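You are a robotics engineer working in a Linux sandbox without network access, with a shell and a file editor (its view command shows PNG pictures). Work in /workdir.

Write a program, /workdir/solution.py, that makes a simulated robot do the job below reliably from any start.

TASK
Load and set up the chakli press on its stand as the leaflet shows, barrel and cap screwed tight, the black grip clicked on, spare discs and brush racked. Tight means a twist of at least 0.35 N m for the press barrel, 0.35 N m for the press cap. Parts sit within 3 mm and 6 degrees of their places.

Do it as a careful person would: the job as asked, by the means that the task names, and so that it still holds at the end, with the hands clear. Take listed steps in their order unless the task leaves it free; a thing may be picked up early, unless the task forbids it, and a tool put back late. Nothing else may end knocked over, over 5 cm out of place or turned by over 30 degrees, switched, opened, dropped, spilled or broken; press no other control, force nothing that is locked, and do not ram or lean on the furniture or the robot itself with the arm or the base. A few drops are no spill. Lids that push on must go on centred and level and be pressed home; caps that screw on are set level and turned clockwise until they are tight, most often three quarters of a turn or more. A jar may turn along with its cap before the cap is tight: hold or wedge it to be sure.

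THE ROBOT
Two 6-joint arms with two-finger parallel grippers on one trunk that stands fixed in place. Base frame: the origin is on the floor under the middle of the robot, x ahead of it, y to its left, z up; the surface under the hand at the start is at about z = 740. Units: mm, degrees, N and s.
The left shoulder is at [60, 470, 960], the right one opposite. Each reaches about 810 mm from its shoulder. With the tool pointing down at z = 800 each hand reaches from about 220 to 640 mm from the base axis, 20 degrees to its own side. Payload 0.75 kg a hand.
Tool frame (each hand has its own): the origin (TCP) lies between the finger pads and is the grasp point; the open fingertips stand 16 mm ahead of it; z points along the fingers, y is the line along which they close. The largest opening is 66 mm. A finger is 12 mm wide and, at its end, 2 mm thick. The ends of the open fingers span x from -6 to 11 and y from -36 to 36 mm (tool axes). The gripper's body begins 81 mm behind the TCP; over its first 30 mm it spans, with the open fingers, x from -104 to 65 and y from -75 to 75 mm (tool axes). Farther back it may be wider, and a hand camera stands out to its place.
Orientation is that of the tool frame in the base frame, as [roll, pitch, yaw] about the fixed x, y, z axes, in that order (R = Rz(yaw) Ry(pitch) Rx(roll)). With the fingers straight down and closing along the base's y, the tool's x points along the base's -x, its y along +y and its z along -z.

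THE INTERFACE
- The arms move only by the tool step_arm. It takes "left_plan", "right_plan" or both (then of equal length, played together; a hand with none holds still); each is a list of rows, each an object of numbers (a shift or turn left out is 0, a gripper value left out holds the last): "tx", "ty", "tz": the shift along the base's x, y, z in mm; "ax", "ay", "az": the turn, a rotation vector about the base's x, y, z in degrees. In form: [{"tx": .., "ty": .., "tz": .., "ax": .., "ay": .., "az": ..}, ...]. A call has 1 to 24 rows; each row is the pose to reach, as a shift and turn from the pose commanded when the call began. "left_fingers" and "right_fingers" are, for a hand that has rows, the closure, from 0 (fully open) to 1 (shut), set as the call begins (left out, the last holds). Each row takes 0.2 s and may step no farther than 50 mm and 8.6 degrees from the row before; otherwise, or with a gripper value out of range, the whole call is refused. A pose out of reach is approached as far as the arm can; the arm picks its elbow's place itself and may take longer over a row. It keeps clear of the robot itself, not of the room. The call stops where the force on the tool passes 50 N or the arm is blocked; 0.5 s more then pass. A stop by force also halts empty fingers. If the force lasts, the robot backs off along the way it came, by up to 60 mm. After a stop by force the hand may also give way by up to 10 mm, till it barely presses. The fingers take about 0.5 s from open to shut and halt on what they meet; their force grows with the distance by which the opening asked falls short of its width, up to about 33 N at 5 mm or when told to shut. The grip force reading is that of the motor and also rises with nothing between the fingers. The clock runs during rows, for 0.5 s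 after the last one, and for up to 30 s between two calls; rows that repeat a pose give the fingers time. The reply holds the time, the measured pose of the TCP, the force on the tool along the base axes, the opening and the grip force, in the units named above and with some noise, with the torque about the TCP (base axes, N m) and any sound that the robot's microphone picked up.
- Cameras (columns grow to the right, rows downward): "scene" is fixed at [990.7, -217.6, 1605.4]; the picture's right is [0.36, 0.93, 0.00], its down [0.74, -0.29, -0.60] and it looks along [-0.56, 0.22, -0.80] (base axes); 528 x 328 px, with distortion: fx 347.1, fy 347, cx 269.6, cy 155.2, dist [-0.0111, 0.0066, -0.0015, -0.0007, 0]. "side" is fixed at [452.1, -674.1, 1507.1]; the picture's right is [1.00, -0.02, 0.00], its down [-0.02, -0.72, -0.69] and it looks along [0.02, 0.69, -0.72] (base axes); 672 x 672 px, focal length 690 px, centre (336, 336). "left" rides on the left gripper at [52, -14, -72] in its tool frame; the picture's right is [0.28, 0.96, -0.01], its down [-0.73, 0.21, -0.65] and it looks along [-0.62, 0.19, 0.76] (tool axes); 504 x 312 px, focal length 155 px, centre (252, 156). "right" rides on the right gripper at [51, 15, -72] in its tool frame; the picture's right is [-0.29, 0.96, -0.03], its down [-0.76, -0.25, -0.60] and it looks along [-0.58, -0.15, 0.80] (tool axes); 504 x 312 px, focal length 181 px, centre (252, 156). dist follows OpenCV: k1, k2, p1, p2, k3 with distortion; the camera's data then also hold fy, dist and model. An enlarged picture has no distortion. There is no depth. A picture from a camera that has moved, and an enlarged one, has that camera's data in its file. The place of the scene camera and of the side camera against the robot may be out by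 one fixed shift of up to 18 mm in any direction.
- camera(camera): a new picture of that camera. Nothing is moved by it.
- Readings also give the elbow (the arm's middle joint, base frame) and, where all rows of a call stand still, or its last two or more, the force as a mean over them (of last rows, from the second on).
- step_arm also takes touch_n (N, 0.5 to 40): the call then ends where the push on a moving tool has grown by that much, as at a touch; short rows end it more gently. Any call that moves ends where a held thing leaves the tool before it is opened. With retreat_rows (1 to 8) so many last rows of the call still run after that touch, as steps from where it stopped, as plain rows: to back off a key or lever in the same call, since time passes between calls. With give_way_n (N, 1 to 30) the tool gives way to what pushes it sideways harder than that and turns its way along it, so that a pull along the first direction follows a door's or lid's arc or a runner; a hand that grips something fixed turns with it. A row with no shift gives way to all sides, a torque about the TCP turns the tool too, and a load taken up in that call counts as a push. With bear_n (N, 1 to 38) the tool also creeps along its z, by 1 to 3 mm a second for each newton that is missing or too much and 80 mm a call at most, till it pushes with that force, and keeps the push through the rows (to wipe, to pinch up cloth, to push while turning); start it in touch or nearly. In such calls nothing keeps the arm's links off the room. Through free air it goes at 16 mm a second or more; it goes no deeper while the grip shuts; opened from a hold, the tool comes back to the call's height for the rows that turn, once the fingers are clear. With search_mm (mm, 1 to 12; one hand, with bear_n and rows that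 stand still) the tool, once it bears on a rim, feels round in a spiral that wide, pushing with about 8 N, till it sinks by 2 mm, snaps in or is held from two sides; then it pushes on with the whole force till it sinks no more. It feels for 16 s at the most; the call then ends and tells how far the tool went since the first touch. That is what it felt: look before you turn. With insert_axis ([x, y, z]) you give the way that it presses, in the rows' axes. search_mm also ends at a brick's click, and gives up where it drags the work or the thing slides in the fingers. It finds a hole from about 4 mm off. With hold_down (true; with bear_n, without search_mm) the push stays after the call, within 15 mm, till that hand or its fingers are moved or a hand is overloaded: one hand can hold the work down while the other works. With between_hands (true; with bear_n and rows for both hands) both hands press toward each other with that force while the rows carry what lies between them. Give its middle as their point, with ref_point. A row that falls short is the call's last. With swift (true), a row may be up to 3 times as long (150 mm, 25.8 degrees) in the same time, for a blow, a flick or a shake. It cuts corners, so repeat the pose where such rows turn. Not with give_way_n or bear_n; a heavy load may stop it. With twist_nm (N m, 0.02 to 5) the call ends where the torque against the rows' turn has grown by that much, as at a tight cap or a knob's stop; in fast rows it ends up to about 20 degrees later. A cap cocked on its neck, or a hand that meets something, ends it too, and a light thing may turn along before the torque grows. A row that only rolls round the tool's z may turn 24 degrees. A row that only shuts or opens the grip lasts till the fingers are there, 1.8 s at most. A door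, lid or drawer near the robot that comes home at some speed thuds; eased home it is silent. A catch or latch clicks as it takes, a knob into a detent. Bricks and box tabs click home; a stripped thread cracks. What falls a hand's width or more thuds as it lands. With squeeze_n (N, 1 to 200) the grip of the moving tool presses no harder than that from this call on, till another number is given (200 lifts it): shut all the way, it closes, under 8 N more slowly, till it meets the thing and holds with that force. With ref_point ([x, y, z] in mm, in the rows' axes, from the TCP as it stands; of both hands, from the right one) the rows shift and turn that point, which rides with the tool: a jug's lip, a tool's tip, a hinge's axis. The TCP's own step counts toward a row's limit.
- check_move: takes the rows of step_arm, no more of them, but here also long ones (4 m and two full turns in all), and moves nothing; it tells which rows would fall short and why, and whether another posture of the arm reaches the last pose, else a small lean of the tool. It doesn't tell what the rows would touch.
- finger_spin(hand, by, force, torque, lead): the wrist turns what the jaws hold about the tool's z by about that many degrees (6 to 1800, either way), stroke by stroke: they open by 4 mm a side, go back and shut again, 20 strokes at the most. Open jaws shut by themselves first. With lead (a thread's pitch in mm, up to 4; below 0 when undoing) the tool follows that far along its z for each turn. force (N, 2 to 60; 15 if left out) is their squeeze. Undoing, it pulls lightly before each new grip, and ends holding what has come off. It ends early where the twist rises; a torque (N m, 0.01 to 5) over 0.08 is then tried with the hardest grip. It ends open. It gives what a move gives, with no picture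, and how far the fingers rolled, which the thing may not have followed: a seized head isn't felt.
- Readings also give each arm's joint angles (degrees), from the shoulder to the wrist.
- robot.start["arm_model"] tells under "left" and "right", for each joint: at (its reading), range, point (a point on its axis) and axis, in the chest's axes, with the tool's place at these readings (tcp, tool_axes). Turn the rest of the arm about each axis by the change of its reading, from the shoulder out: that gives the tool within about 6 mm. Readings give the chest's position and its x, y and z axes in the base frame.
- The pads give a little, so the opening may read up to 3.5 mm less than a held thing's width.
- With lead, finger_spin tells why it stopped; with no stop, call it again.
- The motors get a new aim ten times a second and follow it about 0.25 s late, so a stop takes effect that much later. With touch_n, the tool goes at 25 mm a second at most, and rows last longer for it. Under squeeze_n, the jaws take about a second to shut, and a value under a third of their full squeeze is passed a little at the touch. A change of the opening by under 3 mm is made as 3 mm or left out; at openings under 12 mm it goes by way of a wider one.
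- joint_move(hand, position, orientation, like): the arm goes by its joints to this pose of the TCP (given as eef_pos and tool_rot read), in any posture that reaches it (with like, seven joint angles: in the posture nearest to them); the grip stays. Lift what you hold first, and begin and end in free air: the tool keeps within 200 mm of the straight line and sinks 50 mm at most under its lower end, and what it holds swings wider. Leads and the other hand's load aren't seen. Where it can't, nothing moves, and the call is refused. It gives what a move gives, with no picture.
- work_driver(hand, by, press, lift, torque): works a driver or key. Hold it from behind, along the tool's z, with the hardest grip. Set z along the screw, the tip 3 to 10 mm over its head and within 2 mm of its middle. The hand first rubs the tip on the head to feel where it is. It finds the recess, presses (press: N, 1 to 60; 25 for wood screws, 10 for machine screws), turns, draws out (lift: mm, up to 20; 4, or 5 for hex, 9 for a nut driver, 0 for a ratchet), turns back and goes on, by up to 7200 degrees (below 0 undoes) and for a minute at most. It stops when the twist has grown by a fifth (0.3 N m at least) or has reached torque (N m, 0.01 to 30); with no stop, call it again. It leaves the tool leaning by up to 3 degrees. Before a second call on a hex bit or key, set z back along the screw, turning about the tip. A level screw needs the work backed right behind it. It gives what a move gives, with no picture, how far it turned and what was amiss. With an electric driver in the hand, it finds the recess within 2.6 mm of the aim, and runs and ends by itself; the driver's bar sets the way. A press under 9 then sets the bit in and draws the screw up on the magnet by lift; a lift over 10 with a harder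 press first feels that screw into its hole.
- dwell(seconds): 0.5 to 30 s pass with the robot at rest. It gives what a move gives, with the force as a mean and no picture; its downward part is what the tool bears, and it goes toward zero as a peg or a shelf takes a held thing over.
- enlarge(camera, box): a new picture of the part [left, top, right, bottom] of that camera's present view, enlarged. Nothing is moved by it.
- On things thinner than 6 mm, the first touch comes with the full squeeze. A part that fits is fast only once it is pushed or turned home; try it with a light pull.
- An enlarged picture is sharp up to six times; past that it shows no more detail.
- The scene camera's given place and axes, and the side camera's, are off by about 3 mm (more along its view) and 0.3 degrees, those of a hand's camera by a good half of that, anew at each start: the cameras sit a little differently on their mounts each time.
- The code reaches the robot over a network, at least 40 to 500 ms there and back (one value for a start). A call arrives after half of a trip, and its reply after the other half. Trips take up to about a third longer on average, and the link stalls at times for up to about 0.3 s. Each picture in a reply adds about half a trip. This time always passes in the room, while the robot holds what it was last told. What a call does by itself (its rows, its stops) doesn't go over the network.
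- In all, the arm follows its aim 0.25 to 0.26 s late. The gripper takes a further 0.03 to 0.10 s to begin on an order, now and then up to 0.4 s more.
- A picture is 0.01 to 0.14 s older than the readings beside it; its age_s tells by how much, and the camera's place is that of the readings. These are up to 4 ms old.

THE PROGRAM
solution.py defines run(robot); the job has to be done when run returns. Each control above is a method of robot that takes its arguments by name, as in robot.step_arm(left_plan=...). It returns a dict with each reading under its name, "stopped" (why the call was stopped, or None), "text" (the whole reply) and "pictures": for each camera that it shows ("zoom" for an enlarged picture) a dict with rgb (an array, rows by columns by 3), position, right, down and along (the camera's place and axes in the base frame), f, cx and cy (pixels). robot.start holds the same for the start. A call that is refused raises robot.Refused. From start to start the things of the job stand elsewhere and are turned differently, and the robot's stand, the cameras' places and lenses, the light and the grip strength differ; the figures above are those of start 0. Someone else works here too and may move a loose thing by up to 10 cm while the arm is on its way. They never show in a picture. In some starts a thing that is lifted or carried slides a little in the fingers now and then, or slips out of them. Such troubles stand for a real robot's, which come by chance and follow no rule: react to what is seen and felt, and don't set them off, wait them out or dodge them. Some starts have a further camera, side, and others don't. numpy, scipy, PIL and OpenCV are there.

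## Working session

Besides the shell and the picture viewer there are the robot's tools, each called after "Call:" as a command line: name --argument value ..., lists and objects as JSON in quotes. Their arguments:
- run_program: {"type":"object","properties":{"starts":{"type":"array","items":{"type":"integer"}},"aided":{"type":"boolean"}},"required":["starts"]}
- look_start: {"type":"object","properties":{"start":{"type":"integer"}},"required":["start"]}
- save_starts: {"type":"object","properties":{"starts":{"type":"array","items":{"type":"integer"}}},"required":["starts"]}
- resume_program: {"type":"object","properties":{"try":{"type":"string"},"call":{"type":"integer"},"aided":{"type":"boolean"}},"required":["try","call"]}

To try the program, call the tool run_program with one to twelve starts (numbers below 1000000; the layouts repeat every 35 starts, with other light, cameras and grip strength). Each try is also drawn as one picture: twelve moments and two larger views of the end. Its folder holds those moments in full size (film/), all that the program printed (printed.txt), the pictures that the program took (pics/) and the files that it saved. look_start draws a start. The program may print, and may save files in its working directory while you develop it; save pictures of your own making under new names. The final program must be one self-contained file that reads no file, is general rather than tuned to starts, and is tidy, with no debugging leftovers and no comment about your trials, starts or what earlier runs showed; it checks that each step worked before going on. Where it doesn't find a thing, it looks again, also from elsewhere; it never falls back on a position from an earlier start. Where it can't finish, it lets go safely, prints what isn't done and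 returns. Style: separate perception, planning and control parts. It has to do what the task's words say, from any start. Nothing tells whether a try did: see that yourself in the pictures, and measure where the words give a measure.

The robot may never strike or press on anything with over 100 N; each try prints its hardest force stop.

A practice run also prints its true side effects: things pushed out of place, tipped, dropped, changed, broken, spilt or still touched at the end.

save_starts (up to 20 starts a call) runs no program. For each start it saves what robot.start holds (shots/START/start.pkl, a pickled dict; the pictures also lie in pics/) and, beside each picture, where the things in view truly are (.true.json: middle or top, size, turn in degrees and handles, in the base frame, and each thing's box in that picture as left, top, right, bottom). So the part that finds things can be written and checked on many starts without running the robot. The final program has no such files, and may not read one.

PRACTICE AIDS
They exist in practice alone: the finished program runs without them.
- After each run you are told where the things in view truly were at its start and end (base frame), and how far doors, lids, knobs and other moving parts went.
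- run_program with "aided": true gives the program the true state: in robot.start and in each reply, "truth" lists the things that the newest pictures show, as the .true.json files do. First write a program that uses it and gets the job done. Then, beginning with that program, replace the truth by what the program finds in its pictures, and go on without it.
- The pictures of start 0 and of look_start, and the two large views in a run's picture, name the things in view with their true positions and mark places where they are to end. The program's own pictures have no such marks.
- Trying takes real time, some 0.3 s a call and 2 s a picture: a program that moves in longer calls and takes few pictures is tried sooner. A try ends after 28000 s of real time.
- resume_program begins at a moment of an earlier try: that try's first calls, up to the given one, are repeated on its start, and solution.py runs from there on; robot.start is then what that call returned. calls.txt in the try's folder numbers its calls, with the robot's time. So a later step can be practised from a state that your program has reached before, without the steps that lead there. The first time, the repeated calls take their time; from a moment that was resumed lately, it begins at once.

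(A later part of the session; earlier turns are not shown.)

```bash
cd /workdir && cat src/a_head.py src/b_models.py src/c_edges.py
```

```text
"""Load and set up a chakli press on its stand with a two-armed robot.

Parts of this file: geometry, part models, perception, planning, control, and the job itself.
Units are mm, degrees, N and s. A pose is a 4 x 4 matrix.
"""
import copy
import functools
import operator
from dataclasses import dataclass, field, replace

import cv2
import numpy as np
from scipy.optimize import least_squares
from scipy.spatial import ConvexHull


# ============================================================================ geometry

X, Y, Z = np.eye(3)


def unit(v):
    v = np.asarray(v, float)
    return v / (np.linalg.norm(v, axis=-1, keepdims=True) + 1e-12)


def length(v):
    return float(np.linalg.norm(v))


def wrap(angle, period=360.0):
    return (angle + period / 2) % period - period / 2


def heading(v):
    return float(np.degrees(np.arctan2(v[1], v[0])))


def angle_between(a, b):
    return float(np.degrees(np.arccos(np.clip(unit(a) @ unit(b), -1, 1))))


def shift(v):
    pose = np.eye(4)
    pose[:3, 3] = v
    return pose


def turn(rotvec, about=None):
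    """The pose that turns by a rotation vector, about the origin or a given point."""
    pose = np.eye(4)
    pose[:3, :3] = cv2.Rodrigues(np.radians(np.asarray(rotvec, float)))[0]
    if about is not None:
        pose[:3, 3] = about - pose[:3, :3] @ about
    return pose


def rotvec_of(pose):
    m = pose[:3, :3]
    sine = np.array([m[2, 1] - m[1, 2], m[0, 2] - m[2, 0], m[1, 0] - m[0, 1]]) / 2
    cosine = (np.trace(m) - 1) / 2
    if cosine < -0.99:
        return np.degrees(cv2.Rodrigues(np.ascontiguousarray(m))[0].ravel())
    return unit(sine) * np.degrees(np.arctan2(length(sine), cosine))


def motion(six):
    """The pose for three shifts and a rotation vector."""
    pose = turn(six[3:6])
    pose[:3, 3] = six[:3]
    return pose


def nudged(pose, six):
    """A pose shifted, and turned about its own origin, along the outer axes."""
    return shift(six[:3]) @ turn(six[3:6], pose[:3, 3]) @ pose


def difference(to, start):
    """The six numbers by which `nudged` takes one pose to another."""
    return np.r_[to[:3, 3] - start[:3, 3], rotvec_of(to[:3, :3] @ start[:3, :3].T)]


def inverse(pose):
    return np.linalg.inv(pose)


def carry(pose, points):
    return np.asarray(points, float) @ pose[:3, :3].T + pose[:3, 3]


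def carry_all(poses, points):
    """The points under each of many poses."""
    return points @ poses[..., :3, :3].swapaxes(-1, -2) + poses[..., None, :3, 3]


def frame(origin, y_axis, z_axis):
    """The pose with the given z axis, and its y axis as near as can be to the given one."""
    z = unit(z_axis)
    x = unit(np.cross(y_axis, z))
    pose = shift(origin)
    pose[:3, :3] = np.c_[x, np.cross(z, x), z]
    return pose


def polygon(radius, z, corners=24, phase=0.0, centre=(0, 0)):
    a = np.radians(phase) + np.arange(corners) * 2 * np.pi / corners
    return np.c_[centre[0] + radius * np.cos(a), centre[1] + radius * np.sin(a), np.full(corners, float(z))]


def rectangle(x0, x1, y0, y1, z):
    return np.array([[x0, y0, z], [x1, y0, z], [x1, y1, z], [x0, y1, z]], float)


class Hull:
    """A convex solid, as the planes that bound it."""

    def __init__(self, *points):
        self.corners = np.vstack(points)
        planes = ConvexHull(self.corners).equations
        planes = planes[np.unique(planes.round(3) + 0.0, axis=0, return_index=True)[1]].astype(np.float32)
        self.normals, self.offsets = planes[:, :3], planes[:, 3:]

    def scaled(self, scale):
        return Hull(self.corners * scale)

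    def distance(self, points):
        """How far points are outside, at the least; below zero inside."""
        return (self.normals @ points.T.astype(np.float32) + self.offsets).max(axis=0)

    def crossing(self, points, rays, grow):
        """How far along each ray it enters and leaves the solid."""
        height = self.normals @ points.T + (self.offsets - np.float32(grow))
        slope = self.normals @ rays.T + np.float32(1e-9)
        at = -height / slope
        return np.where(slope < 0, at, 0).max(axis=0), np.where(slope > 0, at, 1e9).min(axis=0)


class Shape:
    """A part's model: its sharp edges, its round walls and the solids that hide what is behind them."""

    def __init__(self, spacing=2.5):
        self.spacing = spacing
        self.creases = np.zeros((0, 9))     # point, tangent, direction of the darker side (or zero)
        self.walls = np.zeros((0, 6))       # axis x, axis y, z, radius, slope, 1 if dark
        self.solids = []                    # (hull, hole or None)

    def line(self, a, b, dark=(0, 0, 0)):
        a, b = np.asarray(a, float), np.asarray(b, float)
        n = max(1, round(length(b - a) / self.spacing))
        points = a + (np.arange(n)[:, None] + 0.5) / n * (b - a)
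        self.creases = np.r_[self.creases, np.c_[points, np.tile(np.r_[unit(b - a), dark], (n, 1))]]
        return self

    def loop(self, corners, dark=False):
        for a, b in zip(corners, np.roll(corners, -1, axis=0)):
            self.line(a, b, np.cross(Z, unit(b - a)) * dark)
        return self

    def circle(self, radius, z, centre=(0, 0), dark=False):
        out = polygon(1, 0, max(14, round(2 * np.pi * radius / self.spacing)))
        self.creases = np.r_[self.creases, np.c_[out * radius + [*centre, z], np.cross(Z, out), -out * dark]]
        return self

    def prism(self, base, height, hole=None):
        top = base + Z * height
        self.loop(base).loop(top)
        for a, b in zip(base, top):
            self.line(a, b)
        self.solids.append((Hull(base, top), hole))
        return self

    def lathe(self, profile, bore=0.0, centre=(0, 0), dark=False):
        """A convex turned piece from (radius, z) pairs, with a bore right through it."""
        for radius, z in profile:
            self.circle(radius, z, centre)
        for (r0, z0), (r1, z1) in zip(profile, profile[1:]):
            n = round((z1 - z0) / self.spacing * 1.3)
            for t in (np.arange(n) + 0.5) / max(n, 1):
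                wall = [*centre, z0 + t * (z1 - z0), r0 + t * (r1 - r0), (r1 - r0) / (z1 - z0), dark]
                self.walls = np.r_[self.walls, [wall]]
        hole = drilling(bore, profile[0][1] - 1, profile[-1][1] + 1, centre) if bore else None
        self.solids.append((Hull(*[polygon(r, z, centre=centre) for r, z in profile]), hole))
        return self

    def scaled(self, scale):
        shape = Shape(self.spacing)
        shape.creases = self.creases * np.repeat([scale, 1], [3, 6])
        shape.walls = self.walls * np.repeat([scale, 1], [4, 2])
        shape.solids = [(hull.scaled(scale), hole and hole.scaled(scale)) for hull, hole in self.solids]
        return shape

    def thinned(self, count):
        """The same shape with about this many edge samples."""
        shape = copy.copy(self)
        stride = max(1.0, (len(self.creases) + 2 * len(self.walls)) / count)
        shape.creases, shape.walls = (rows[np.arange(0, len(rows) - 0.01, stride).astype(int)]
                                      for rows in (self.creases, self.walls))
        return shape

    @property
    def corners(self):
        return np.vstack([hull.corners for hull, _ in self.solids])

    def hides(self, points, eye, grow=-0.12):
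        """Which points lie behind this shape, seen from the eye."""
        rays = unit(eye - points).astype(np.float32)
        far = np.linalg.norm(eye - points, axis=1)
        points = points.astype(np.float32)
        hidden = np.zeros(len(points), bool)
        for hull, hole in self.solids:
            enter, leave = hull.crossing(points, rays, grow)
            hit = np.flatnonzero((leave > enter) & (enter < far))
            if hole is not None and len(hit):
                hole_enter, hole_leave = hole.crossing(points[hit], rays[hit], -grow)
                hit = hit[(hole_enter > enter[hit] + 1e-3) | (hole_leave < leave[hit] - 1e-3)]
            hidden[hit] = True
        return hidden

    def outline(self, eye):
        """The edges that show from the eye: rows of point, tangent and darker side."""
        rows = [self.creases]
        if len(self.walls):
            x, y, z, radius, slope, dark = self.walls.T
            away = np.hypot(eye[0] - x, eye[1] - y) + 1e-9
            cosine = (radius + slope * (eye[2] - z)) / away
            for side in (1, -1):
                a = np.arctan2(eye[1] - y, eye[0] - x) + side * np.arccos(np.clip(cosine, -1, 1))
                c, s = np.cos(a), np.sin(a)
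                wall = np.stack([x + radius * c, y + radius * s, z, slope * c, slope * s, 1 + 0 * a,
                                 -c * dark, -s * dark, 0 * a], axis=1)
                rows.append(wall[np.abs(cosine) < 0.98])
        rows = np.vstack(rows)
        return rows[~self.hides(rows[:, :3], eye)]

    def distance(self, points):
        """How far points are from the shape, its holes filled."""
        return np.min([hull.distance(points) for hull, _ in self.solids], axis=0)


def drilling(radius, z0, z1, centre=(0, 0)):
    return Hull(polygon(radius * 1.009, z0, centre=centre), polygon(radius * 1.009, z1 + 4, centre=centre))


# ============================================================================ models of the things

# Sizes are those of a press of scale 1; the scale of the press at hand is measured.
STAND_HALF = np.array([100.0, 75.0])
STAND_HEIGHT = 26.0                     # the stand's own frame has its origin in the middle of its top
POCKET = np.array([0.0, -30.0, -7.0])   # middle of the six-sided pocket's floor
POCKET_APOTHEM = 29.6
SOCKET = np.array([80.0, -52.0, 0.0])
SOCKET_HEIGHT = 19.7
SLOTS = [np.array([28.0 * (i - 2.5), 46.0, 0.0]) for i in range(6)]
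BOARD_HEIGHT = 12.0
ROD_WIDTH, CAP_HEIGHT, GRIP_HEIGHT = 9.9, 28.0, 27.0
TIP = 16.0                              # how far the fingertips stand ahead of the TCP
WIDEST = 66.0


def hexagon(apothem, z, centre=(0, 0)):
    return polygon(apothem / np.cos(np.pi / 6), z, 6, 30, centre)


def stand_shape():
    (x, y), middle = STAND_HALF, POCKET[:2]
    floor, rim, above = (hexagon(POCKET_APOTHEM, z, middle) for z in (POCKET[2], 0, 5))
    shape = Shape(4).prism(rectangle(-x, x, -y, y, -23.3), 23.3, Hull(floor, above)).loop(rim, dark=True).loop(floor)
    for x, y, _ in SLOTS:
        shape.loop(rectangle(x - 1.75, x + 1.75, y - 22, y + 22, 0), dark=True)
    return shape.lathe([(9.5, 0), (9.5, SOCKET_HEIGHT)], 5.5, SOCKET[:2]).circle(6.8, SOCKET_HEIGHT, SOCKET[:2])


def disc_shape():
    return Shape(2).lathe([(22.5, 0), (22.5, 2.4)])


def star_shape():
    return disc_shape().loop(np.stack([polygon(7.9, 2.4, 6), polygon(3.3, 2.4, 6, 30)], axis=1).reshape(-1, 3))


def ring_shape():
    shape = Shape().prism(hexagon(29, 0), 17.8, drilling(24.1, -1, 18))
    shape.solids.append((Hull(polygon(28, 0), polygon(28, 5.6)), drilling(18.8, -1, 18)))
    return shape.circle(24.1, 17.8).circle(24.1, 5.6).circle(18.8, 5.6).circle(18.8, 0)


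def barrel_shape():
    shape = Shape().circle(21.8, 0).circle(21.8, 88)
    for radius, z0, z1 in ((23.75, 0, 66), (28, 66, 70), (23.75, 70, 88)):
        shape.lathe([(radius, z0), (radius, z1)], 21.8)
    return shape


def dough_shape():
    return Shape().lathe([(15, 0), (18, 3), (18, 55.2), (15, 58.2)])


def plunger_shape():
    shape = Shape().lathe([(19.4, 0), (19.85, 10.8)]).lathe([(4.95, 10.8), (4.95, 74.2)])
    return shape.lathe([(3.45, 74.2), (3.45, 85.1), (2, 88.1)])


def wing_shape():
    shape = Shape().lathe([(30, 0.7), (30, 5.3)], 24.8).circle(24.8, 0.7).circle(24.8, 5.3)
    for side in (1, -1):
        low, high = (rectangle(side * 28.8, side * 61.3, -8.3, 8.3, z) for z in (0.7, 5.3))
        for corners in (low, high):
            for a, b in zip(corners, corners[1:]):
                shape.line(a, b)
        shape.solids.append((Hull(low, high), None))
    return shape


def cap_shape():
    shape = Shape().lathe([(28, 0), (28, 15.5), (27, 19.8), (9.95, 20.8)], 6.2)
    return shape.lathe([(9.95, 20.8), (9.95, 28)], 6.2).circle(6.2, 28).circle(5.6, 16.7)


def grip_shape():
    shape = Shape().lathe([(16, 0), (19, 3.5), (20.9, 16.1), (18.96, 23.4)])
    shape.solids.append((Hull(polygon(18.5, 23.4), polygon(5, GRIP_HEIGHT)), None))
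    return shape


def brush_shape():
    return Shape().lathe([(4.9, 0), (4.9, 60.3)]).lathe([(5.7, 60.3), (7, 62.7), (7, 80), (4.8, 85)])


@functools.lru_cache(maxsize=32)
def fingers_shape(gap):
    """Both fingers in the tool's frame: the edges that stand out against the room, and what they hide."""
    shape = Shape(1.5)
    for side in (1, -1):
        def at(*points):
            return (np.array(points, float) + [0, gap / 2, 0]) * [1, side, 1]
        front, outer, back, heel, knee, inside = at((9.05, -0.27, TIP), (9.05, 0.95, TIP), (-0.55, -0.27, TIP),
                                                    (-23.7, 5.9, -50), (19.4, 23, -35), (2, 10, -30))
        for a, b in ((outer, (outer + 2 * knee) / 3), (front, back), (back, heel)):
            shape.line(a, b, unit(inside - a))
        bulge = [(17.4 + 11.3 * c, y, -49.3 + 11.3 * s) for c, s, _ in polygon(1, 0, 12) for y in (5, 25)]
        carriage = [(x, y, z) for x in (-24, 23) for y in (5, 28) for z in (-53, -95)]
        wedge = [front, outer, back, heel, knee, *at((19.4, 4, -35), (-23.7, 24, -50))]
        shape.solids += [(Hull(wedge), None), (Hull(at(*bulge, (-10, 5, -58))), None), (Hull(at(*carriage)), None)]
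    return shape


@dataclass
class Hold:
    """A way to take a part: a spot between the pads, the line along which they close, and the way that they point."""
    spot: np.ndarray
    across: np.ndarray
    toward: np.ndarray
    width: float
    depth: float    # how far the fingertips reach past the spot
    cost: float
    inside: bool = False        # whether the fingers spread inside a hollow
    grounded: bool = False      # whether the fingertips have to touch what lies under the spot

    @property
    def flat(self):
        """Whether it takes a thin part by its faces, which then lie true on the pads but may slide along them."""
        return self.width < 6

    def tool(self, scale):
        """The tool's pose in the part's frame."""
        return frame(self.spot * scale, self.across, self.toward) @ shift([-4, 0, self.depth - TIP])


def holds(spot, width, depth, leans, acrosses=(Y,), toward=-Z, cost=0.0, **manner):
    """Holds at one spot, leaning either way about the line along which the fingers close."""
    return [Hold(np.array(spot, float), across, carry(turn(across * lean), toward), width, depth,
                 cost + (lean / 50) ** 2, **manner)
            for across in acrosses for lean in sorted({*leans, *(-a for a in leans)})]


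def low_holds(spot, width, leans, acrosses=(Y,)):
    """Holds for a thin part that lies flat, with the lowest corners of the fingertips at a spot of its underside."""
    return [replace(hold, spot=hold.spot + Z * 0.2 + 4.8 * unit(Z - hold.toward[2] * hold.toward))
            for hold in holds(spot, width, 0, leans, acrosses, cost=4, grounded=True)]
< truncated lines 381-408 >
...TEEP, cost=8) + OFF_THE_TABLE, holder=(36, 9))
RING = Kind("ring", ring_shape(), 60, False, [(0, 0)], holds((0, 0, 14), 58, 4, SLIGHT, [X]))
STAR = Kind("star disc", star_shape(), 0, True, [(0, 9), (0, 0)], BY_RIM + OFF_THE_TABLE, holder=(14, 6))
BARREL = Kind("barrel", barrel_shape(), 0, False, [(86, 0), (0, 0)],
              holds((0, 0, 81), 47.5, 7, SLIGHT[:4]) + holds((0, 0, 34), 47.5, 10, range(50, 131, 10)))
DOUGH = Kind("dough", dough_shape(), 0, True, [(0, 0), (90, 0)], holds((0, 0, 48), 36, 6, WIDE), soft=True)
PLUNGER = Kind("plunger", plunger_shape(), 0, False, [(0, 0), (102, 0)],
               holds((0, 0, 62), ROD_WIDTH, 9, SLIGHT) + holds((0, 0, 42), ROD_WIDTH, 5, STEEP))
WING = Kind("wing grip", wing_shape(), 180, True, [(0, 8), (0, 0)],
            holds((39.5, 0, 3), 16.6, 3, SLIGHT, [Y, -Y]) + BY_WALL + low_holds((39.5, 0, 0.7), 16.6, SLIGHT, [Y, -Y]),
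            holder=(62, 3))
CAP = Kind("cap", cap_shape(), 0, False, [(0, 0)], holds((0, 0, 10), 56, 6, SLIGHT))
GRIP = Kind("black grip", grip_shape(), 0, False, [(0, 0)], holds((0, 0, 16), 42, 8, SLIGHT))
BRUSH = Kind("brush", brush_shape(), 0, False, [(0, 0), (88, 0)],
             holds((0, 0, 72), 14, 8, SLIGHT) + holds((0, 0, 42), 9.8, 3, STEEP), holder=(32, 21))


@dataclass
class Tightening:
    """How a thread is done up: the holds, the twist (N m), the push (N) that keeps the stand from turning along."""
    holds: list
    twist: float
    push: float
    beats: int      # how long the twist is kept up, since a thread that meets its seat goes on yielding


BY_NECK, BY_SKIRT = holds((-2, 0, 73.5), 47.5, 0, (0, 10, 20)), holds((-2, 0, 4.5), 56, 0, (0, 10, 20))
BARREL_HOME, BARREL_AGAIN = Tightening(BY_NECK, 0.9, 14, 28), Tightening(BY_NECK, 0.85, 14, 8)
CAP_HOME = Tightening(BY_SKIRT, 0.65, 7, 5)     # less than the barrel's twist, which would turn with the wing grip
LEAD = 2.0


# ============================================================================ perception: edges

class View:
    """A picture with its pinhole camera and its edge map."""

    def __init__(self, picture):
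        self.rgb = np.ascontiguousarray(picture["rgb"], np.uint8)
        self.f = float(picture["f"])
        self.centre = np.array([picture["cx"], picture["cy"]], float) - 0.5
        self.size = np.array(self.rgb.shape[1::-1])
        self.pose = frame(picture["position"], picture["down"], picture["along"])
        self.blockers = []      # (shape, pose in the camera's frame, margin) of what stands in the way
        self.joints = None      # the readings of the arm that took it
        self.maps = {}

    def project(self, points):
        """Pixels of points given in the camera's frame."""
        return self.centre + self.f * points[..., :2] / np.maximum(points[..., 2:], 1.0)

    def contains(self, pixels, margin=2):
        return ((pixels > margin) & (pixels < self.size - 1 - margin)).all(axis=-1)

    def edges(self):
        return edge_map(self.rgb)

    def blocked(self):
        """The pixels that the hand and what it holds cover."""
        mask = np.zeros(self.rgb.shape[:2], np.uint8)
        for shape, pose, _ in self.blockers:
            for hull, _ in shape.solids:
                pixels = self.project(carry(pose, hull.corners)).clip(-3e4, 3e4).astype(np.int32)
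                cv2.fillConvexPoly(mask, cv2.convexHull(pixels), 1)
        return cv2.dilate(mask, np.ones((13, 13), np.uint8)) > 0

    def clear(self, points, blockers=()):
        """Which points (camera frame) nothing hides."""
        seen = np.ones(len(points), bool)
        for shape, pose, margin in [*self.blockers, *blockers]:
            if seen.any():
                back = inverse(pose)
                seen[seen] = ~shape.hides(carry(back, points[seen]), back[:3, 3], margin)
        return seen


def edge_map(rgb, blur=0.8):
    """Per pixel: the colour gradient squared as a complex number, and the brightness gradient."""
    colour = cv2.GaussianBlur(cv2.cvtColor(rgb.astype(np.float32), cv2.COLOR_RGB2YCrCb), (0, 0), blur)
    gain = 18 / (cv2.GaussianBlur(colour[..., 0], (0, 0), 3) + 45)
    weights = np.float32([1, 1.6, 1.6])
    gx = cv2.Sobel(colour, -1, 1, 0) * weights * gain[..., None]
    gy = cv2.Sobel(colour, -1, 0, 1) * weights * gain[..., None]
    total = np.ones((1, 3), np.float32)
    return cv2.merge([cv2.transform(gx * gx - gy * gy, total), cv2.transform(2 * gx * gy, total),
                      gx[..., 0], gy[..., 0]])


def edge_belief(power):
    """From 0 for grain to 1 for a plain edge."""
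    power = np.maximum(power, 0)
    return power / (power + 9.0)


class Contour:
    """A shape's visible edges in one view, for a pose in the camera's frame."""

    def __init__(self, view, shape, pose, blockers=()):
        self.view = view
        rows = shape.outline(inverse(pose)[:3, 3])
        self.total = len(rows)
        points = carry(pose, rows[:, :3])
        pixels = view.project(points)
        along = view.project(points + 0.1 * rows[:, 3:6] @ pose[:3, :3].T) - pixels
        keep = view.contains(pixels) & (points[:, 2] > 15)
        keep &= np.linalg.norm(along, axis=1) * points[:, 2] > 0.025 * view.f
        keep[keep] = view.clear(points[keep], blockers)
        self.points, self.pixels, self.along = rows[keep, :3], pixels[keep], unit(along[keep])
        self.normals = self.along[:, ::-1] * [1, -1]
        darker = view.project(points[keep] + 0.1 * rows[keep, 6:] @ pose[:3, :3].T) - self.pixels
        self.dark = np.sign((darker * self.normals).sum(axis=1)) * rows[keep, 6:].any(axis=1)
        self.px_per_mm = view.f / np.median(points[keep, 2]) if keep.any() else 1.0

    def __len__(self):
        return len(self.points)

    def power(self, spots):
        """The edge power across each sample at its own row of pixel spots."""
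        e = cv2.remap(self.view.edges, spots.astype(np.float32), None, cv2.INTER_LINEAR)
        nx, ny = self.normals.T[..., None].astype(np.float32)
        power = e[..., 0] * (nx * nx - ny * ny) + e[..., 1] * (2 * nx * ny)
        power = np.maximum(2 * power - np.hypot(e[..., 0], e[..., 1]), 0)
        return power * ((e[..., 2] * nx + e[..., 3] * ny) * self.dark[:, None] <= 0)

    def profile(self, reach):
        steps = np.arange(-reach, reach + 1)
        spots = self.pixels[:, None] + steps[:, None] * self.normals[:, None]
        return np.mean([np.sqrt(self.power(spots + side * self.along[:, None])) for side in (-1.5, 0, 1.5)], axis=0)

    def candidates(self, reach, count=4):
        """The strongest edges across each sample: their offsets in pixels and their beliefs."""
        strength = self.profile(reach + 1)
        before, at, after = strength[:, :-2], strength[:, 1:-1], strength[:, 2:]
        halo = cv2.dilate(strength, np.ones((1, 7), np.uint8))[:, 1:-1] * 0.3
        peaks = np.where((at > before) & (at >= after) & (at > halo), at, 0)
        best = np.argsort(-peaks, axis=1)[:, :count]
        fine = np.clip(0.5 * (after - before) / np.maximum(2 * at - before - after, 1e-6), -0.5, 0.5)
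        return best - reach + np.take_along_axis(fine, best, 1), edge_belief(np.take_along_axis(peaks, best, 1) ** 2)

    def support(self, tolerance=0.3):
        """For each sample, how well the picture bears it out, from 0 to 1."""
        if not len(self):
            return np.zeros(0)
        sigma = max(0.9, tolerance * self.px_per_mm)
        offsets, beliefs = self.candidates(int(2 * sigma + 1), 2)
        return (beliefs * np.exp(-0.5 * (offsets / sigma) ** 2)).max(axis=1)


@dataclass
class Sight:
    """A shape in a view; `place` gives its pose in the camera's frame for the unknowns of a fit."""
    view: View
    shape: Shape
    place: object
    blockers: list = field(default_factory=list)

    def contour(self, unknowns):
        return Contour(self.view, self.shape, self.place(unknowns), self.blockers)


@dataclass
class Fit:
    unknowns: np.ndarray
    covariance: np.ndarray
    scores: np.ndarray      # per sight
    counts: np.ndarray

    @property
    def score(self):
        return float(self.scores @ self.counts / (self.counts.sum() + 4))


def fit_edges(sights, sigmas, reaches, start=None):
    """Find the unknowns (zero-mean, with these spreads) that lay the shapes' edges on the pictures' edges.

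    `reaches` tells, round by round, how many mm to either side of an edge are searched.
    """
    sigmas = np.asarray(sigmas, float)
    x = np.zeros(len(sigmas)) if start is None else np.array(start, float)
    free = np.flatnonzero(sigmas > 0)
    prior = np.diag(sigmas[free] ** -2.0)
    information = prior
    for reach in reaches:
        rows = [row for row in (edge_equations(s, x, free, sigmas, reach) for s in sights) if row]
        if not rows:
            break
        slopes, offsets, beliefs, wide, narrow = (np.concatenate(column) for column in zip(*rows))
        step = np.zeros(len(free))
        for blend in (0, 0.15, 0.3, 0.45, 0.6, 0.75, 0.9, 1, 1):
            sigma = wide ** (1 - blend) * narrow ** blend
            miss = offsets - (slopes @ step)[:, None]
            weights = beliefs * np.exp(-0.5 * (miss / sigma[:, None]) ** 2)
            weights /= (weights.sum(axis=1, keepdims=True) + 0.25) * (2 * sigma[:, None]) ** 2
            information = prior + slopes.T @ (slopes * weights.sum(axis=1)[:, None])
            step = np.linalg.solve(information, slopes.T @ (weights * offsets).sum(axis=1) - prior @ x[free])
        x[free] += step
    covariance = np.zeros((len(x), len(x)))
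    covariance[np.ix_(free, free)] = np.linalg.inv(information)
    supports = [sight.contour(x).support() for sight in sights]
    return Fit(x, covariance, np.array([s.mean() if len(s) else 0.0 for s in supports]),
               np.array([len(s) for s in supports]))


def edge_equations(sight, x, free, sigmas, reach):
    """How each edge sample moves with the unknowns, and where the picture offers edges for it."""
    contour = sight.contour(x)
    if len(contour) < 6:
        return None
    slopes = np.zeros((len(contour), len(free)))
    for column, i in enumerate(free):
        probe = x.copy()
        probe[i] += 0.01 * sigmas[i]
        moved = sight.view.project(carry(sight.place(probe), contour.points)) - contour.pixels
        slopes[:, column] = (moved * contour.normals).sum(axis=1) / (0.01 * sigmas[i])
    pixels = int(np.clip(reach * contour.px_per_mm, 3, 60))
    offsets, beliefs = contour.candidates(pixels)
    narrow = max(0.6, 0.15 * contour.px_per_mm, pixels / 12)
    return slopes, offsets, beliefs, np.full(len(contour), max(pixels / 2, narrow)), np.full(len(contour), narrow)


ORIENTATIONS = 12


def orientation_bin(normals):
    return np.round(np.arctan2(normals[..., 1], normals[..., 0]) * ORIENTATIONS / np.pi).astype(int) % ORIENTATIONS


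def orientation_maps(view, cell):
    """For each edge direction, the belief in such an edge near each cell of pixels; -1 where nothing is seen."""
    if cell not in view.maps:
        real, imaginary = (cv2.GaussianBlur(view.edges[..., i], (0, 0), 0.8) for i in (0, 1))
        size = np.hypot(real, imaginary) + 1e-6
        belief = edge_belief(size) * np.minimum(1, 2 * size / cv2.dilate(size, np.ones((5, 5), np.uint8)))
        real, imaginary = real / size, imaginary / size
        thin = np.s_[cell // 2::cell, cell // 2::cell]
        maps = []
        for a in np.arange(ORIENTATIONS, dtype=np.float32) * np.float32(2 * np.pi / ORIENTATIONS):
            match = belief * np.maximum(3 * (real * np.cos(a) + imaginary * np.sin(a)) - 2, 0)
            maps.append(cv2.GaussianBlur(cv2.dilate(match, np.ones((cell + 1,) * 2, np.uint8))[thin], (0, 0), 0.6))
        maps = np.where(view.blocked()[thin], np.float32(-1), maps)
        view.maps[cell] = np.pad(maps, ((0, 0), (1, 1), (1, 1)), constant_values=-1)
    return view.maps[cell]


def slide(view, shape, pose, shifts, step):
    """Slide a shape by each shift: which share of its edges the picture bears out, and which share it shows."""
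    middle = shifts.mean(axis=0)
    seen_as = inverse(view.pose) @ shift(middle) @ pose
    rows = shape.outline(inverse(seen_as)[:3, 3])
    points = carry(seen_as, rows[:, :3])
    along = view.project(points + 0.1 * rows[:, 3:6] @ seen_as[:3, :3].T) - view.project(points)
    cell = int(np.clip(round(step * view.f / max(seen_as[2, 3], 30)), 2, 16))
    maps = orientation_maps(view, cell)
    moves = ((shifts - middle) @ view.pose[:3, :3]).astype(np.float32)
    x, y, z = points.T.astype(np.float32)[:, :, None] + moves.T[:, None]
    zoom = np.float32(view.f / cell) / np.maximum(z, 1)
    index = orientation_bin(along[:, ::-1] * [1, -1])[:, None].astype(np.int32)
    for coordinate, centre, size in ((y, view.centre[1], maps.shape[1]), (x, view.centre[0], maps.shape[2])):
        at = coordinate * zoom + np.float32((centre + 0.5) / cell + 1)
        index = index * size + at.clip(0, size - 1).astype(np.int32)
    beliefs = maps.take(index)
    return np.maximum(beliefs, 0).mean(axis=0), (beliefs >= 0).mean(axis=0)


def likely_shifts(view, shape, pose, reach, count, plane=None):
    """The shifts across the view (or in a plane), up to `reach` mm, at which a shape best matches the picture."""
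    steps = np.linspace(-reach, reach, 29)
    shifts = np.stack(np.meshgrid(steps, steps), axis=-1) @ (view.pose[:3, :2] if plane is None else plane).T
    borne, shown = slide(view, shape.thinned(200), pose, shifts.reshape(-1, 3), reach / 14)
    return [shifts[row, column] for _, row, column in summits((borne / (shown + 0.1)).reshape(29, 29), 2, count)]


def vote(views, shape, pose, shifts, step, tile=120):
    """For a grid of shifts, `step` mm apart, how well the views together bear a shape out."""
    borne, shown = np.zeros((2, *shifts.shape[:2]))
    middle = carry(pose, shape.corners.mean(axis=0))
    size = np.ptp(shape.corners, axis=0).max() / 3
    rows, columns = np.indices(shifts.shape[:2]) // int(tile / step)
    tiles = rows * 100 + columns
    for view in views:
        centres = carry(inverse(view.pose), shifts + middle)
        near = view.contains(view.project(centres), -size * view.f / np.maximum(centres[..., 2:], 50))
        near &= centres[..., 2] > 50
        for number in np.unique(tiles[near]):
            chosen = near & (tiles == number)
            more_borne, more_shown = slide(view, shape, pose, shifts[chosen], step)
            borne[chosen] += more_borne
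            shown[chosen] += more_shown
    return borne / (shown + 0.4)


def summits(scores, apart, count):
    """The highest local maxima of a map, as (score, row, column)."""
    scores = np.ascontiguousarray(scores, np.float32)
    rows, columns = np.nonzero(scores >= cv2.dilate(scores, np.ones((2 * apart + 1,) * 2, np.uint8)))
    order = np.argsort(-scores[rows, columns])[:count]
    return [(float(scores[rows[i], columns[i]]), rows[i], columns[i]) for i in order]
```

```bash
cd /workdir && sed -n 135,170p src/b_models.py; cat src/d_kinematics.py src/e_calibration.py
```

```text
def low_holds(spot, width, leans, acrosses=(Y,)):
    """Holds for a thin part that lies flat, with the lowest corners of the fingertips at a spot of its underside."""
    return [replace(hold, spot=hold.spot + Z * 0.2 + 4.8 * unit(Z - hold.toward[2] * hold.toward))
            for hold in holds(spot, width, 0, leans, acrosses, cost=4, grounded=True)]


def level(*headings):
    return [turn(Z * a)[:3, 0] for a in headings]


@dataclass(eq=False)
class Kind:
    name: str
    shape: Shape
    period: float       # the least turn about its axis that leaves it the same; 0 if it is round
    reversible: bool
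    rests: list         # how it may lie: (tilt of its axis, height of what it lies on)
    holds: list
    soft: bool = False
    holder: tuple = (0, 0)      # radius and height of the room taken by what it is first found on


SLIGHT, WIDE, STEEP = (0, 8, 16, 24, 32, 40), range(0, 91, 10), range(50, 91, 10)
BY_FACES = holds((13, 0, 1.2), 2.4, 8, [0], [Z], -X)
BY_RIM = holds((0, 0, 1.2), 45, 2.5, SLIGHT)
OFF_THE_TABLE = low_holds((0, 0, 0), 45, (0, 36, 42, 48))
BY_WALL = [hold for out in level(45, 90, 135) for hold in holds(out * 27.4 + Z * 3, 5.2, 5, SLIGHT, [out, -out], cost=2)]

STAND = Kind("stand", stand_shape(), 360, False, [],
             holds([*POCKET[:2], 0], 53.8, 6.5, SLIGHT[:4], level(*range(30, 360, 60)), inside=True, grounded=True))
DISC = Kind("spare disc", disc_shape(), 0, True, [(90, 0), (0, 0)],
            BY_FACES + holds((0, 0, 1.2), 45, 1.5, STEEP, cost=8) + OFF_THE_TABLE, holder=(36, 9))
RING = Kind("ring", ring_shape(), 60, False, [(0, 0)], holds((0, 0, 14), 58, 4, SLIGHT, [X]))
STAR = Kind("star disc", star_shape(), 0, True, [(0, 9), (0, 0)], BY_RIM + OFF_THE_TABLE, holder=(14, 6))
BARREL = Kind("barrel", barrel_shape(), 0, False, [(86, 0), (0, 0)],
              holds((0, 0, 81), 47.5, 7, SLIGHT[:4]) + holds((0, 0, 34), 47.5, 10, range(50, 131, 10)))


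# ============================================================================ model of an arm

JOINTS = [0, 1, 3, 4, 5, 6]     # of the seven readings, the third is no joint


def spin(axis, angles):
    """Rotation matrices about y (axis 1) or z (axis 2) for an array of angles."""
    a = np.radians(angles)
    i, j = (axis + 1) % 3, (axis + 2) % 3
    matrices = np.zeros(np.shape(a) + (3, 3))
    matrices[..., axis, axis] = 1
    matrices[..., i, i] = matrices[..., j, j] = np.cos(a)
    matrices[..., j, i] = np.sin(a)
    matrices[..., i, j] = -np.sin(a)
    return matrices


class Chain:
    """An arm's kinematics: waist, shoulder, elbow and a spherical wrist. All methods take arrays of postures."""

    def __init__(self, model, tcp):
        points = np.array(model["point"], float)
        upper = points[3] - points[1]
        mirror = -np.sign(model["axis"][0][2])
        self.signs = np.array([mirror, 1, 1, mirror, 1, mirror])    # from the readings to the angles used here
        outward = spin(2, -mirror * model["at"][0])[:, 0]
        self.shoulder = np.array(tcp) - model["tcp"] + points[1]
        self.upper, self.fore = length(upper), length(points[5] - points[3])
        self.hand = length(model["tcp"] - points[5])
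        self.crank = heading([upper[2], upper @ outward]) - model["at"][1]
        self.low, self.high = np.array(model["range"], float)[JOINTS].T

    def links(self, q):
        """The elbow, the wrist and the tool's pose."""
        q = np.moveaxis(np.asarray(q, float), -1, 0)
        waist = spin(2, -q[0])
        forearm = waist @ spin(1, q[1] + q[2])
        elbow = self.shoulder + self.upper * (waist @ spin(1, q[1] + self.crank))[..., 2]
        wrist = elbow + self.fore * forearm[..., 2]
        pose = np.zeros(q.shape[1:] + (4, 4))
        pose[..., :3, :3] = forearm @ spin(2, -q[3]) @ spin(1, q[4]) @ spin(2, -q[5])
        pose[..., :3, 3] = wrist + self.hand * pose[..., :3, 2]
        pose[..., 3, 3] = 1
        return elbow, wrist, pose

    def pose(self, q):
        return self.links(q)[2]

    def reach(self, bend):
        """How far the wrist is from the shoulder with the elbow bent by this angle."""
        return np.sqrt(self.upper ** 2 + self.fore ** 2 + 2 * self.upper * self.fore * np.cos(np.radians(bend)))

    def within_reach(self, poses, bend=30):
        """The poses, drawn level toward the shoulder as far as the elbow needs to stay bent."""
        poses = np.array(poses, float)
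        wrist = poses[..., :3, 3] - self.hand * poses[..., :3, 2] - self.shoulder
        allowed = np.sqrt(np.maximum(self.reach(bend) ** 2 - wrist[..., 2] ** 2, 1e4))
        excess = np.maximum(np.linalg.norm(wrist[..., :2], axis=-1) - allowed, 0)
        poses[..., :2, 3] -= unit(wrist[..., :2]) * excess[..., None]
        return poses

    def solve(self, poses):
        """Joint angles for poses, elbow up and wrist bent forward; out of reach the elbow comes out straight."""
        x, y, z = np.moveaxis(poses[..., :3, 3] - self.hand * poses[..., :3, 2] - self.shoulder, -1, 0)
        a, b = self.upper, self.fore
        bend = np.arccos(np.clip((x * x + y * y + z * z - a * a - b * b) / (2 * a * b), -1, 1))
        rise = np.arctan2(np.hypot(x, y), z) - np.arctan2(b * np.sin(bend), a + b * np.cos(bend))
        waist, rise, bend = np.degrees([-np.arctan2(y, x), rise, bend])
        m = (spin(2, -waist) @ spin(1, rise + bend)).swapaxes(-1, -2) @ poses[..., :3, :3]
        wrist = np.degrees([-np.arctan2(m[..., 1, 2], m[..., 0, 2]), np.arccos(np.clip(m[..., 2, 2], -1, 1)),
                            -np.arctan2(m[..., 2, 1], -m[..., 2, 0])])
        return np.stack([waist, rise - self.crank, bend + self.crank, *wrist], axis=-1)

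    def jacobian(self, q):
        """The TCP's shift (mm) and turn (degrees) for one degree of each joint."""
        here, *moved = self.pose(q + 0.01 * np.eye(7, 6, -1))
        return np.array([difference(pose, here) for pose in moved]).T / 0.01

    def torques(self, q, force, torque=(0, 0, 0)):
        """The joint torques (N m) that make the tool exert this force and torque."""
        jacobian = self.jacobian(q)
        return np.degrees(jacobian[:3].T) @ force / 1000 + jacobian[3:].T @ torque

    def weight_torques(self, q):
        """Roughly the torque (N m) that the arm's own weight puts on each joint."""
        def energy(posture):
            elbow, wrist, pose = self.links(posture)
            return 9.81e-3 * (1.1 * elbow[..., 2] + 0.7 * wrist[..., 2] + 0.7 * pose[..., 2, :] @ [-10, 0, -100, 1])
        q = np.asarray(q, float)[..., None, :]
        return (energy(q) - energy(q + 0.01 * np.eye(6))) / np.radians(0.01)

    def strain(self, q):
        """How awkward postures are: near a joint's end, a straight elbow or a straight wrist. Endless if too near."""
        room = np.minimum(q - self.low, self.high - q).min(axis=-1)
        bend, wrist = q[..., 2] - self.crank, q[..., 4]
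        fold = 112 - 14 * (np.abs(q[..., 5]) > 110) - wrist
        cost = (np.maximum(50 - bend, 0) / 18) ** 2 + (np.maximum(45 - wrist, 0) / 18) ** 2
        cost += (np.maximum(25 - room, 0) / 18) ** 2 + (q[..., 3] / 150) ** 2 + (q[..., 5] / 350) ** 2
        return np.where((room > 7) & (bend > 22) & (wrist > 19) & (fold > 0), cost, np.inf)


# ============================================================================ perception: calibration

TABLE_ROUGHLY = 740.0
FREE = np.array([30.0, 30, 30, 6, 6, 6])


def grid(x0, x1, y0, y1, step):
    x, y = np.meshgrid(np.arange(x0, x1 + 1e-6, step), np.arange(y0, y1 + 1e-6, step), indexing="ij")
    return np.stack([x, y, 0 * x], axis=-1)


def fit_in_view(view, shape, pose, sigmas, reach, blockers=(), tries=4):
    """The best fit of a shape to one picture, within `reach` mm of a pose. Returns the pose and the fit."""
    back = inverse(view.pose)
    sight = Sight(view, shape, lambda x: back @ nudged(pose, x), [(s, back @ p, 0.8) for s, p in blockers])
    starts = [np.zeros(3)] + (likely_shifts(view, shape, pose, reach, tries) if reach > 3 else [])
    rounds = [r for r in (9, 5) if r < reach / 2] + [3, 1.5, 1]
    fits = [fit_edges([sight], sigmas, rounds, np.r_[start, 0, 0, 0] * (np.array(sigmas) > 0)) for start in starts]
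    best = max(fits, key=lambda fit: fit.score * min(1, fit.counts[0] / (0.7 * fits[0].counts[0] + 1)))
    return nudged(pose, best.unknowns), best


def spot_stand(view, shape):
    """Look for the stand in a picture whose camera is only roughly known. Returns its pose and the fit."""
    spots = grid(300, 680, -260, 260, 7) + Z * (TABLE_ROUGHLY + STAND_HEIGHT)
    guesses = []
    for scale in (0.95, 1.05):
        sparse = shape.scaled(scale).thinned(220)
        for yaw in range(0, 360, 6):
            scores = vote([view], sparse, turn(Z * yaw), spots, 7, tile=600)
            guesses += [(score, shift(spots[r, c]) @ turn(Z * yaw)) for score, r, c in summits(scores, 3, 1)]
    guesses.sort(key=lambda guess: -guess[0])
    return max((fit_in_view(view, shape, pose, FREE, 20, tries=0) for _, pose in guesses[:14]),
               key=lambda found: found[1].score * min(1, found[1].counts[0] / 300))


def fit_mount(views, mount):
    """From pictures of the fingers: by how much the camera sits otherwise than told, and how sure that is."""
    def place(x):
        return inverse(nudged(mount, x))
    sights = []
    for view in map(copy.copy, views):
        fingers, view.blockers = view.blockers[0][0], []
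        sights.append(Sight(view, fingers, place))
    sigmas = np.repeat([1.7, 0.2], 3)
    starts = [(0, 0), (2, -1), (-2, -1), (0, 1.5), (0, -3)]
    return max((fit_edges(sights, sigmas, [4, 2.5, 1.5, 1], [x, y, 0, 0, 0, 0]) for x, y in starts),
               key=lambda fit: fit.score)


def whitening(covariance, floor):
    return np.linalg.inv(np.linalg.cholesky(covariance + np.diag(floor) ** 2))


class Calibration:
    """Finds both arms' joint offsets and camera mounts, and the stand's pose and scale, from views of the stand."""

    def __init__(self, arms):
        self.arms = arms
        self.told_mounts = [arm.mount for arm in arms]
        self.mount_priors = [(np.zeros(6), np.diag(np.repeat([1 / 1.7, 1 / 0.2], 3)))] * len(arms)
        self.sightings = []     # (arm number, joint readings, the stand in the camera's frame, its whitening)
        self.unknowns = np.zeros(5 + 12 * len(arms))
        self.first_stand = self.stand = None
        self.scale = 1.0

    def add_fingers(self, arm, views):
        number = self.arms.index(arm)
        fit = fit_mount(views, self.told_mounts[number])
        say("fingers", arm.name, fit.score, fit.unknowns)  # DEV
        if fit.score > 0.6:
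            self.mount_priors[number] = fit.unknowns, whitening(fit.covariance, [0.25, 0.2, 0.5, 0.1, 0.1, 0.1])
            arm.mount = nudged(self.told_mounts[number], fit.unknowns)

    def add_stand(self, arm, view):
        """Use a picture of the stand, if it shows well in it."""
        shape = STAND.shape.scaled(self.scale)
        finds = [] if self.stand is None else [fit_in_view(view, shape, self.stand, FREE, 40, tries=5)]
        if not finds or finds[0][1].score < 0.7:
            finds.append(spot_stand(view, shape))
        pose, fit = max(finds, key=lambda found: found[1].score)
        say("stand view", arm.name, fit.score, fit.counts, fit.unknowns)  # DEV
        if fit.score < 0.5 or fit.counts[0] < 200:
            return
        if self.stand is None:
            self.first_stand = shift(pose[:3, 3]) @ turn(Z * heading(pose[:, 0]))
        seen = inverse(view.pose) @ pose
        seen[:3, 3] /= self.scale
        to_camera = np.kron(np.eye(2), view.pose[:3, :3].T)
        weights = whitening(to_camera @ fit.covariance @ to_camera.T * 2, np.repeat([0.25, 0.08], 3))
        self.sightings.append((self.arms.index(arm), view.joints, seen, weights))
        self.solve()

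    def review(self, arm):
        """Leave out the sightings that the others do not bear out. Tells whether this arm still has enough."""
        while self.sightings:
            misses = np.linalg.norm(self.misses(self.unknowns)[-6 * len(self.sightings):].reshape(-1, 6), axis=1)
            if misses.max() < 6:
                break
            del self.sightings[misses.argmax()]
            self.solve()
        return sum(self.arms[number] is arm for number, *_ in self.sightings) >= 5

    def unpack(self, x):
        per_arm = x[5:].reshape(-1, 2, 6)
        mounts = [nudged(told, errors[1]) for told, errors in zip(self.told_mounts, per_arm)]
        return nudged(self.first_stand, np.r_[x[:3], 0, 0, x[3]]), 1 + x[4] / 100, per_arm, mounts

    def misses(self, x):
        stand, scale, per_arm, mounts = self.unpack(x)
        misses = [[x[4] / 5, (stand[2, 3] - STAND_HEIGHT - TABLE_ROUGHLY) / 10]]
        for (offsets, mount_error), (mean, weights) in zip(per_arm, self.mount_priors):
            misses += [offsets / [1.5, 1, 1, 4, 2, 4], weights @ (mount_error - mean)]
        for number, joints, seen, weights in self.sightings:
            expected = inverse(self.arms[number].chain.pose(joints + per_arm[number, 0]) @ mounts[number]) @ stand
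            expected[:3, 3] /= scale
            misses.append(weights @ difference(expected, seen))
        return np.concatenate(misses)

    def solve(self):
        self.unknowns = least_squares(self.misses, self.unknowns, loss="soft_l1", f_scale=2.5, ftol=1e-3).x
        self.stand, self.scale, per_arm, mounts = self.unpack(self.unknowns)
        for arm, errors, mount in zip(self.arms, per_arm, mounts):
            arm.offsets, arm.mount = errors[0], mount
```

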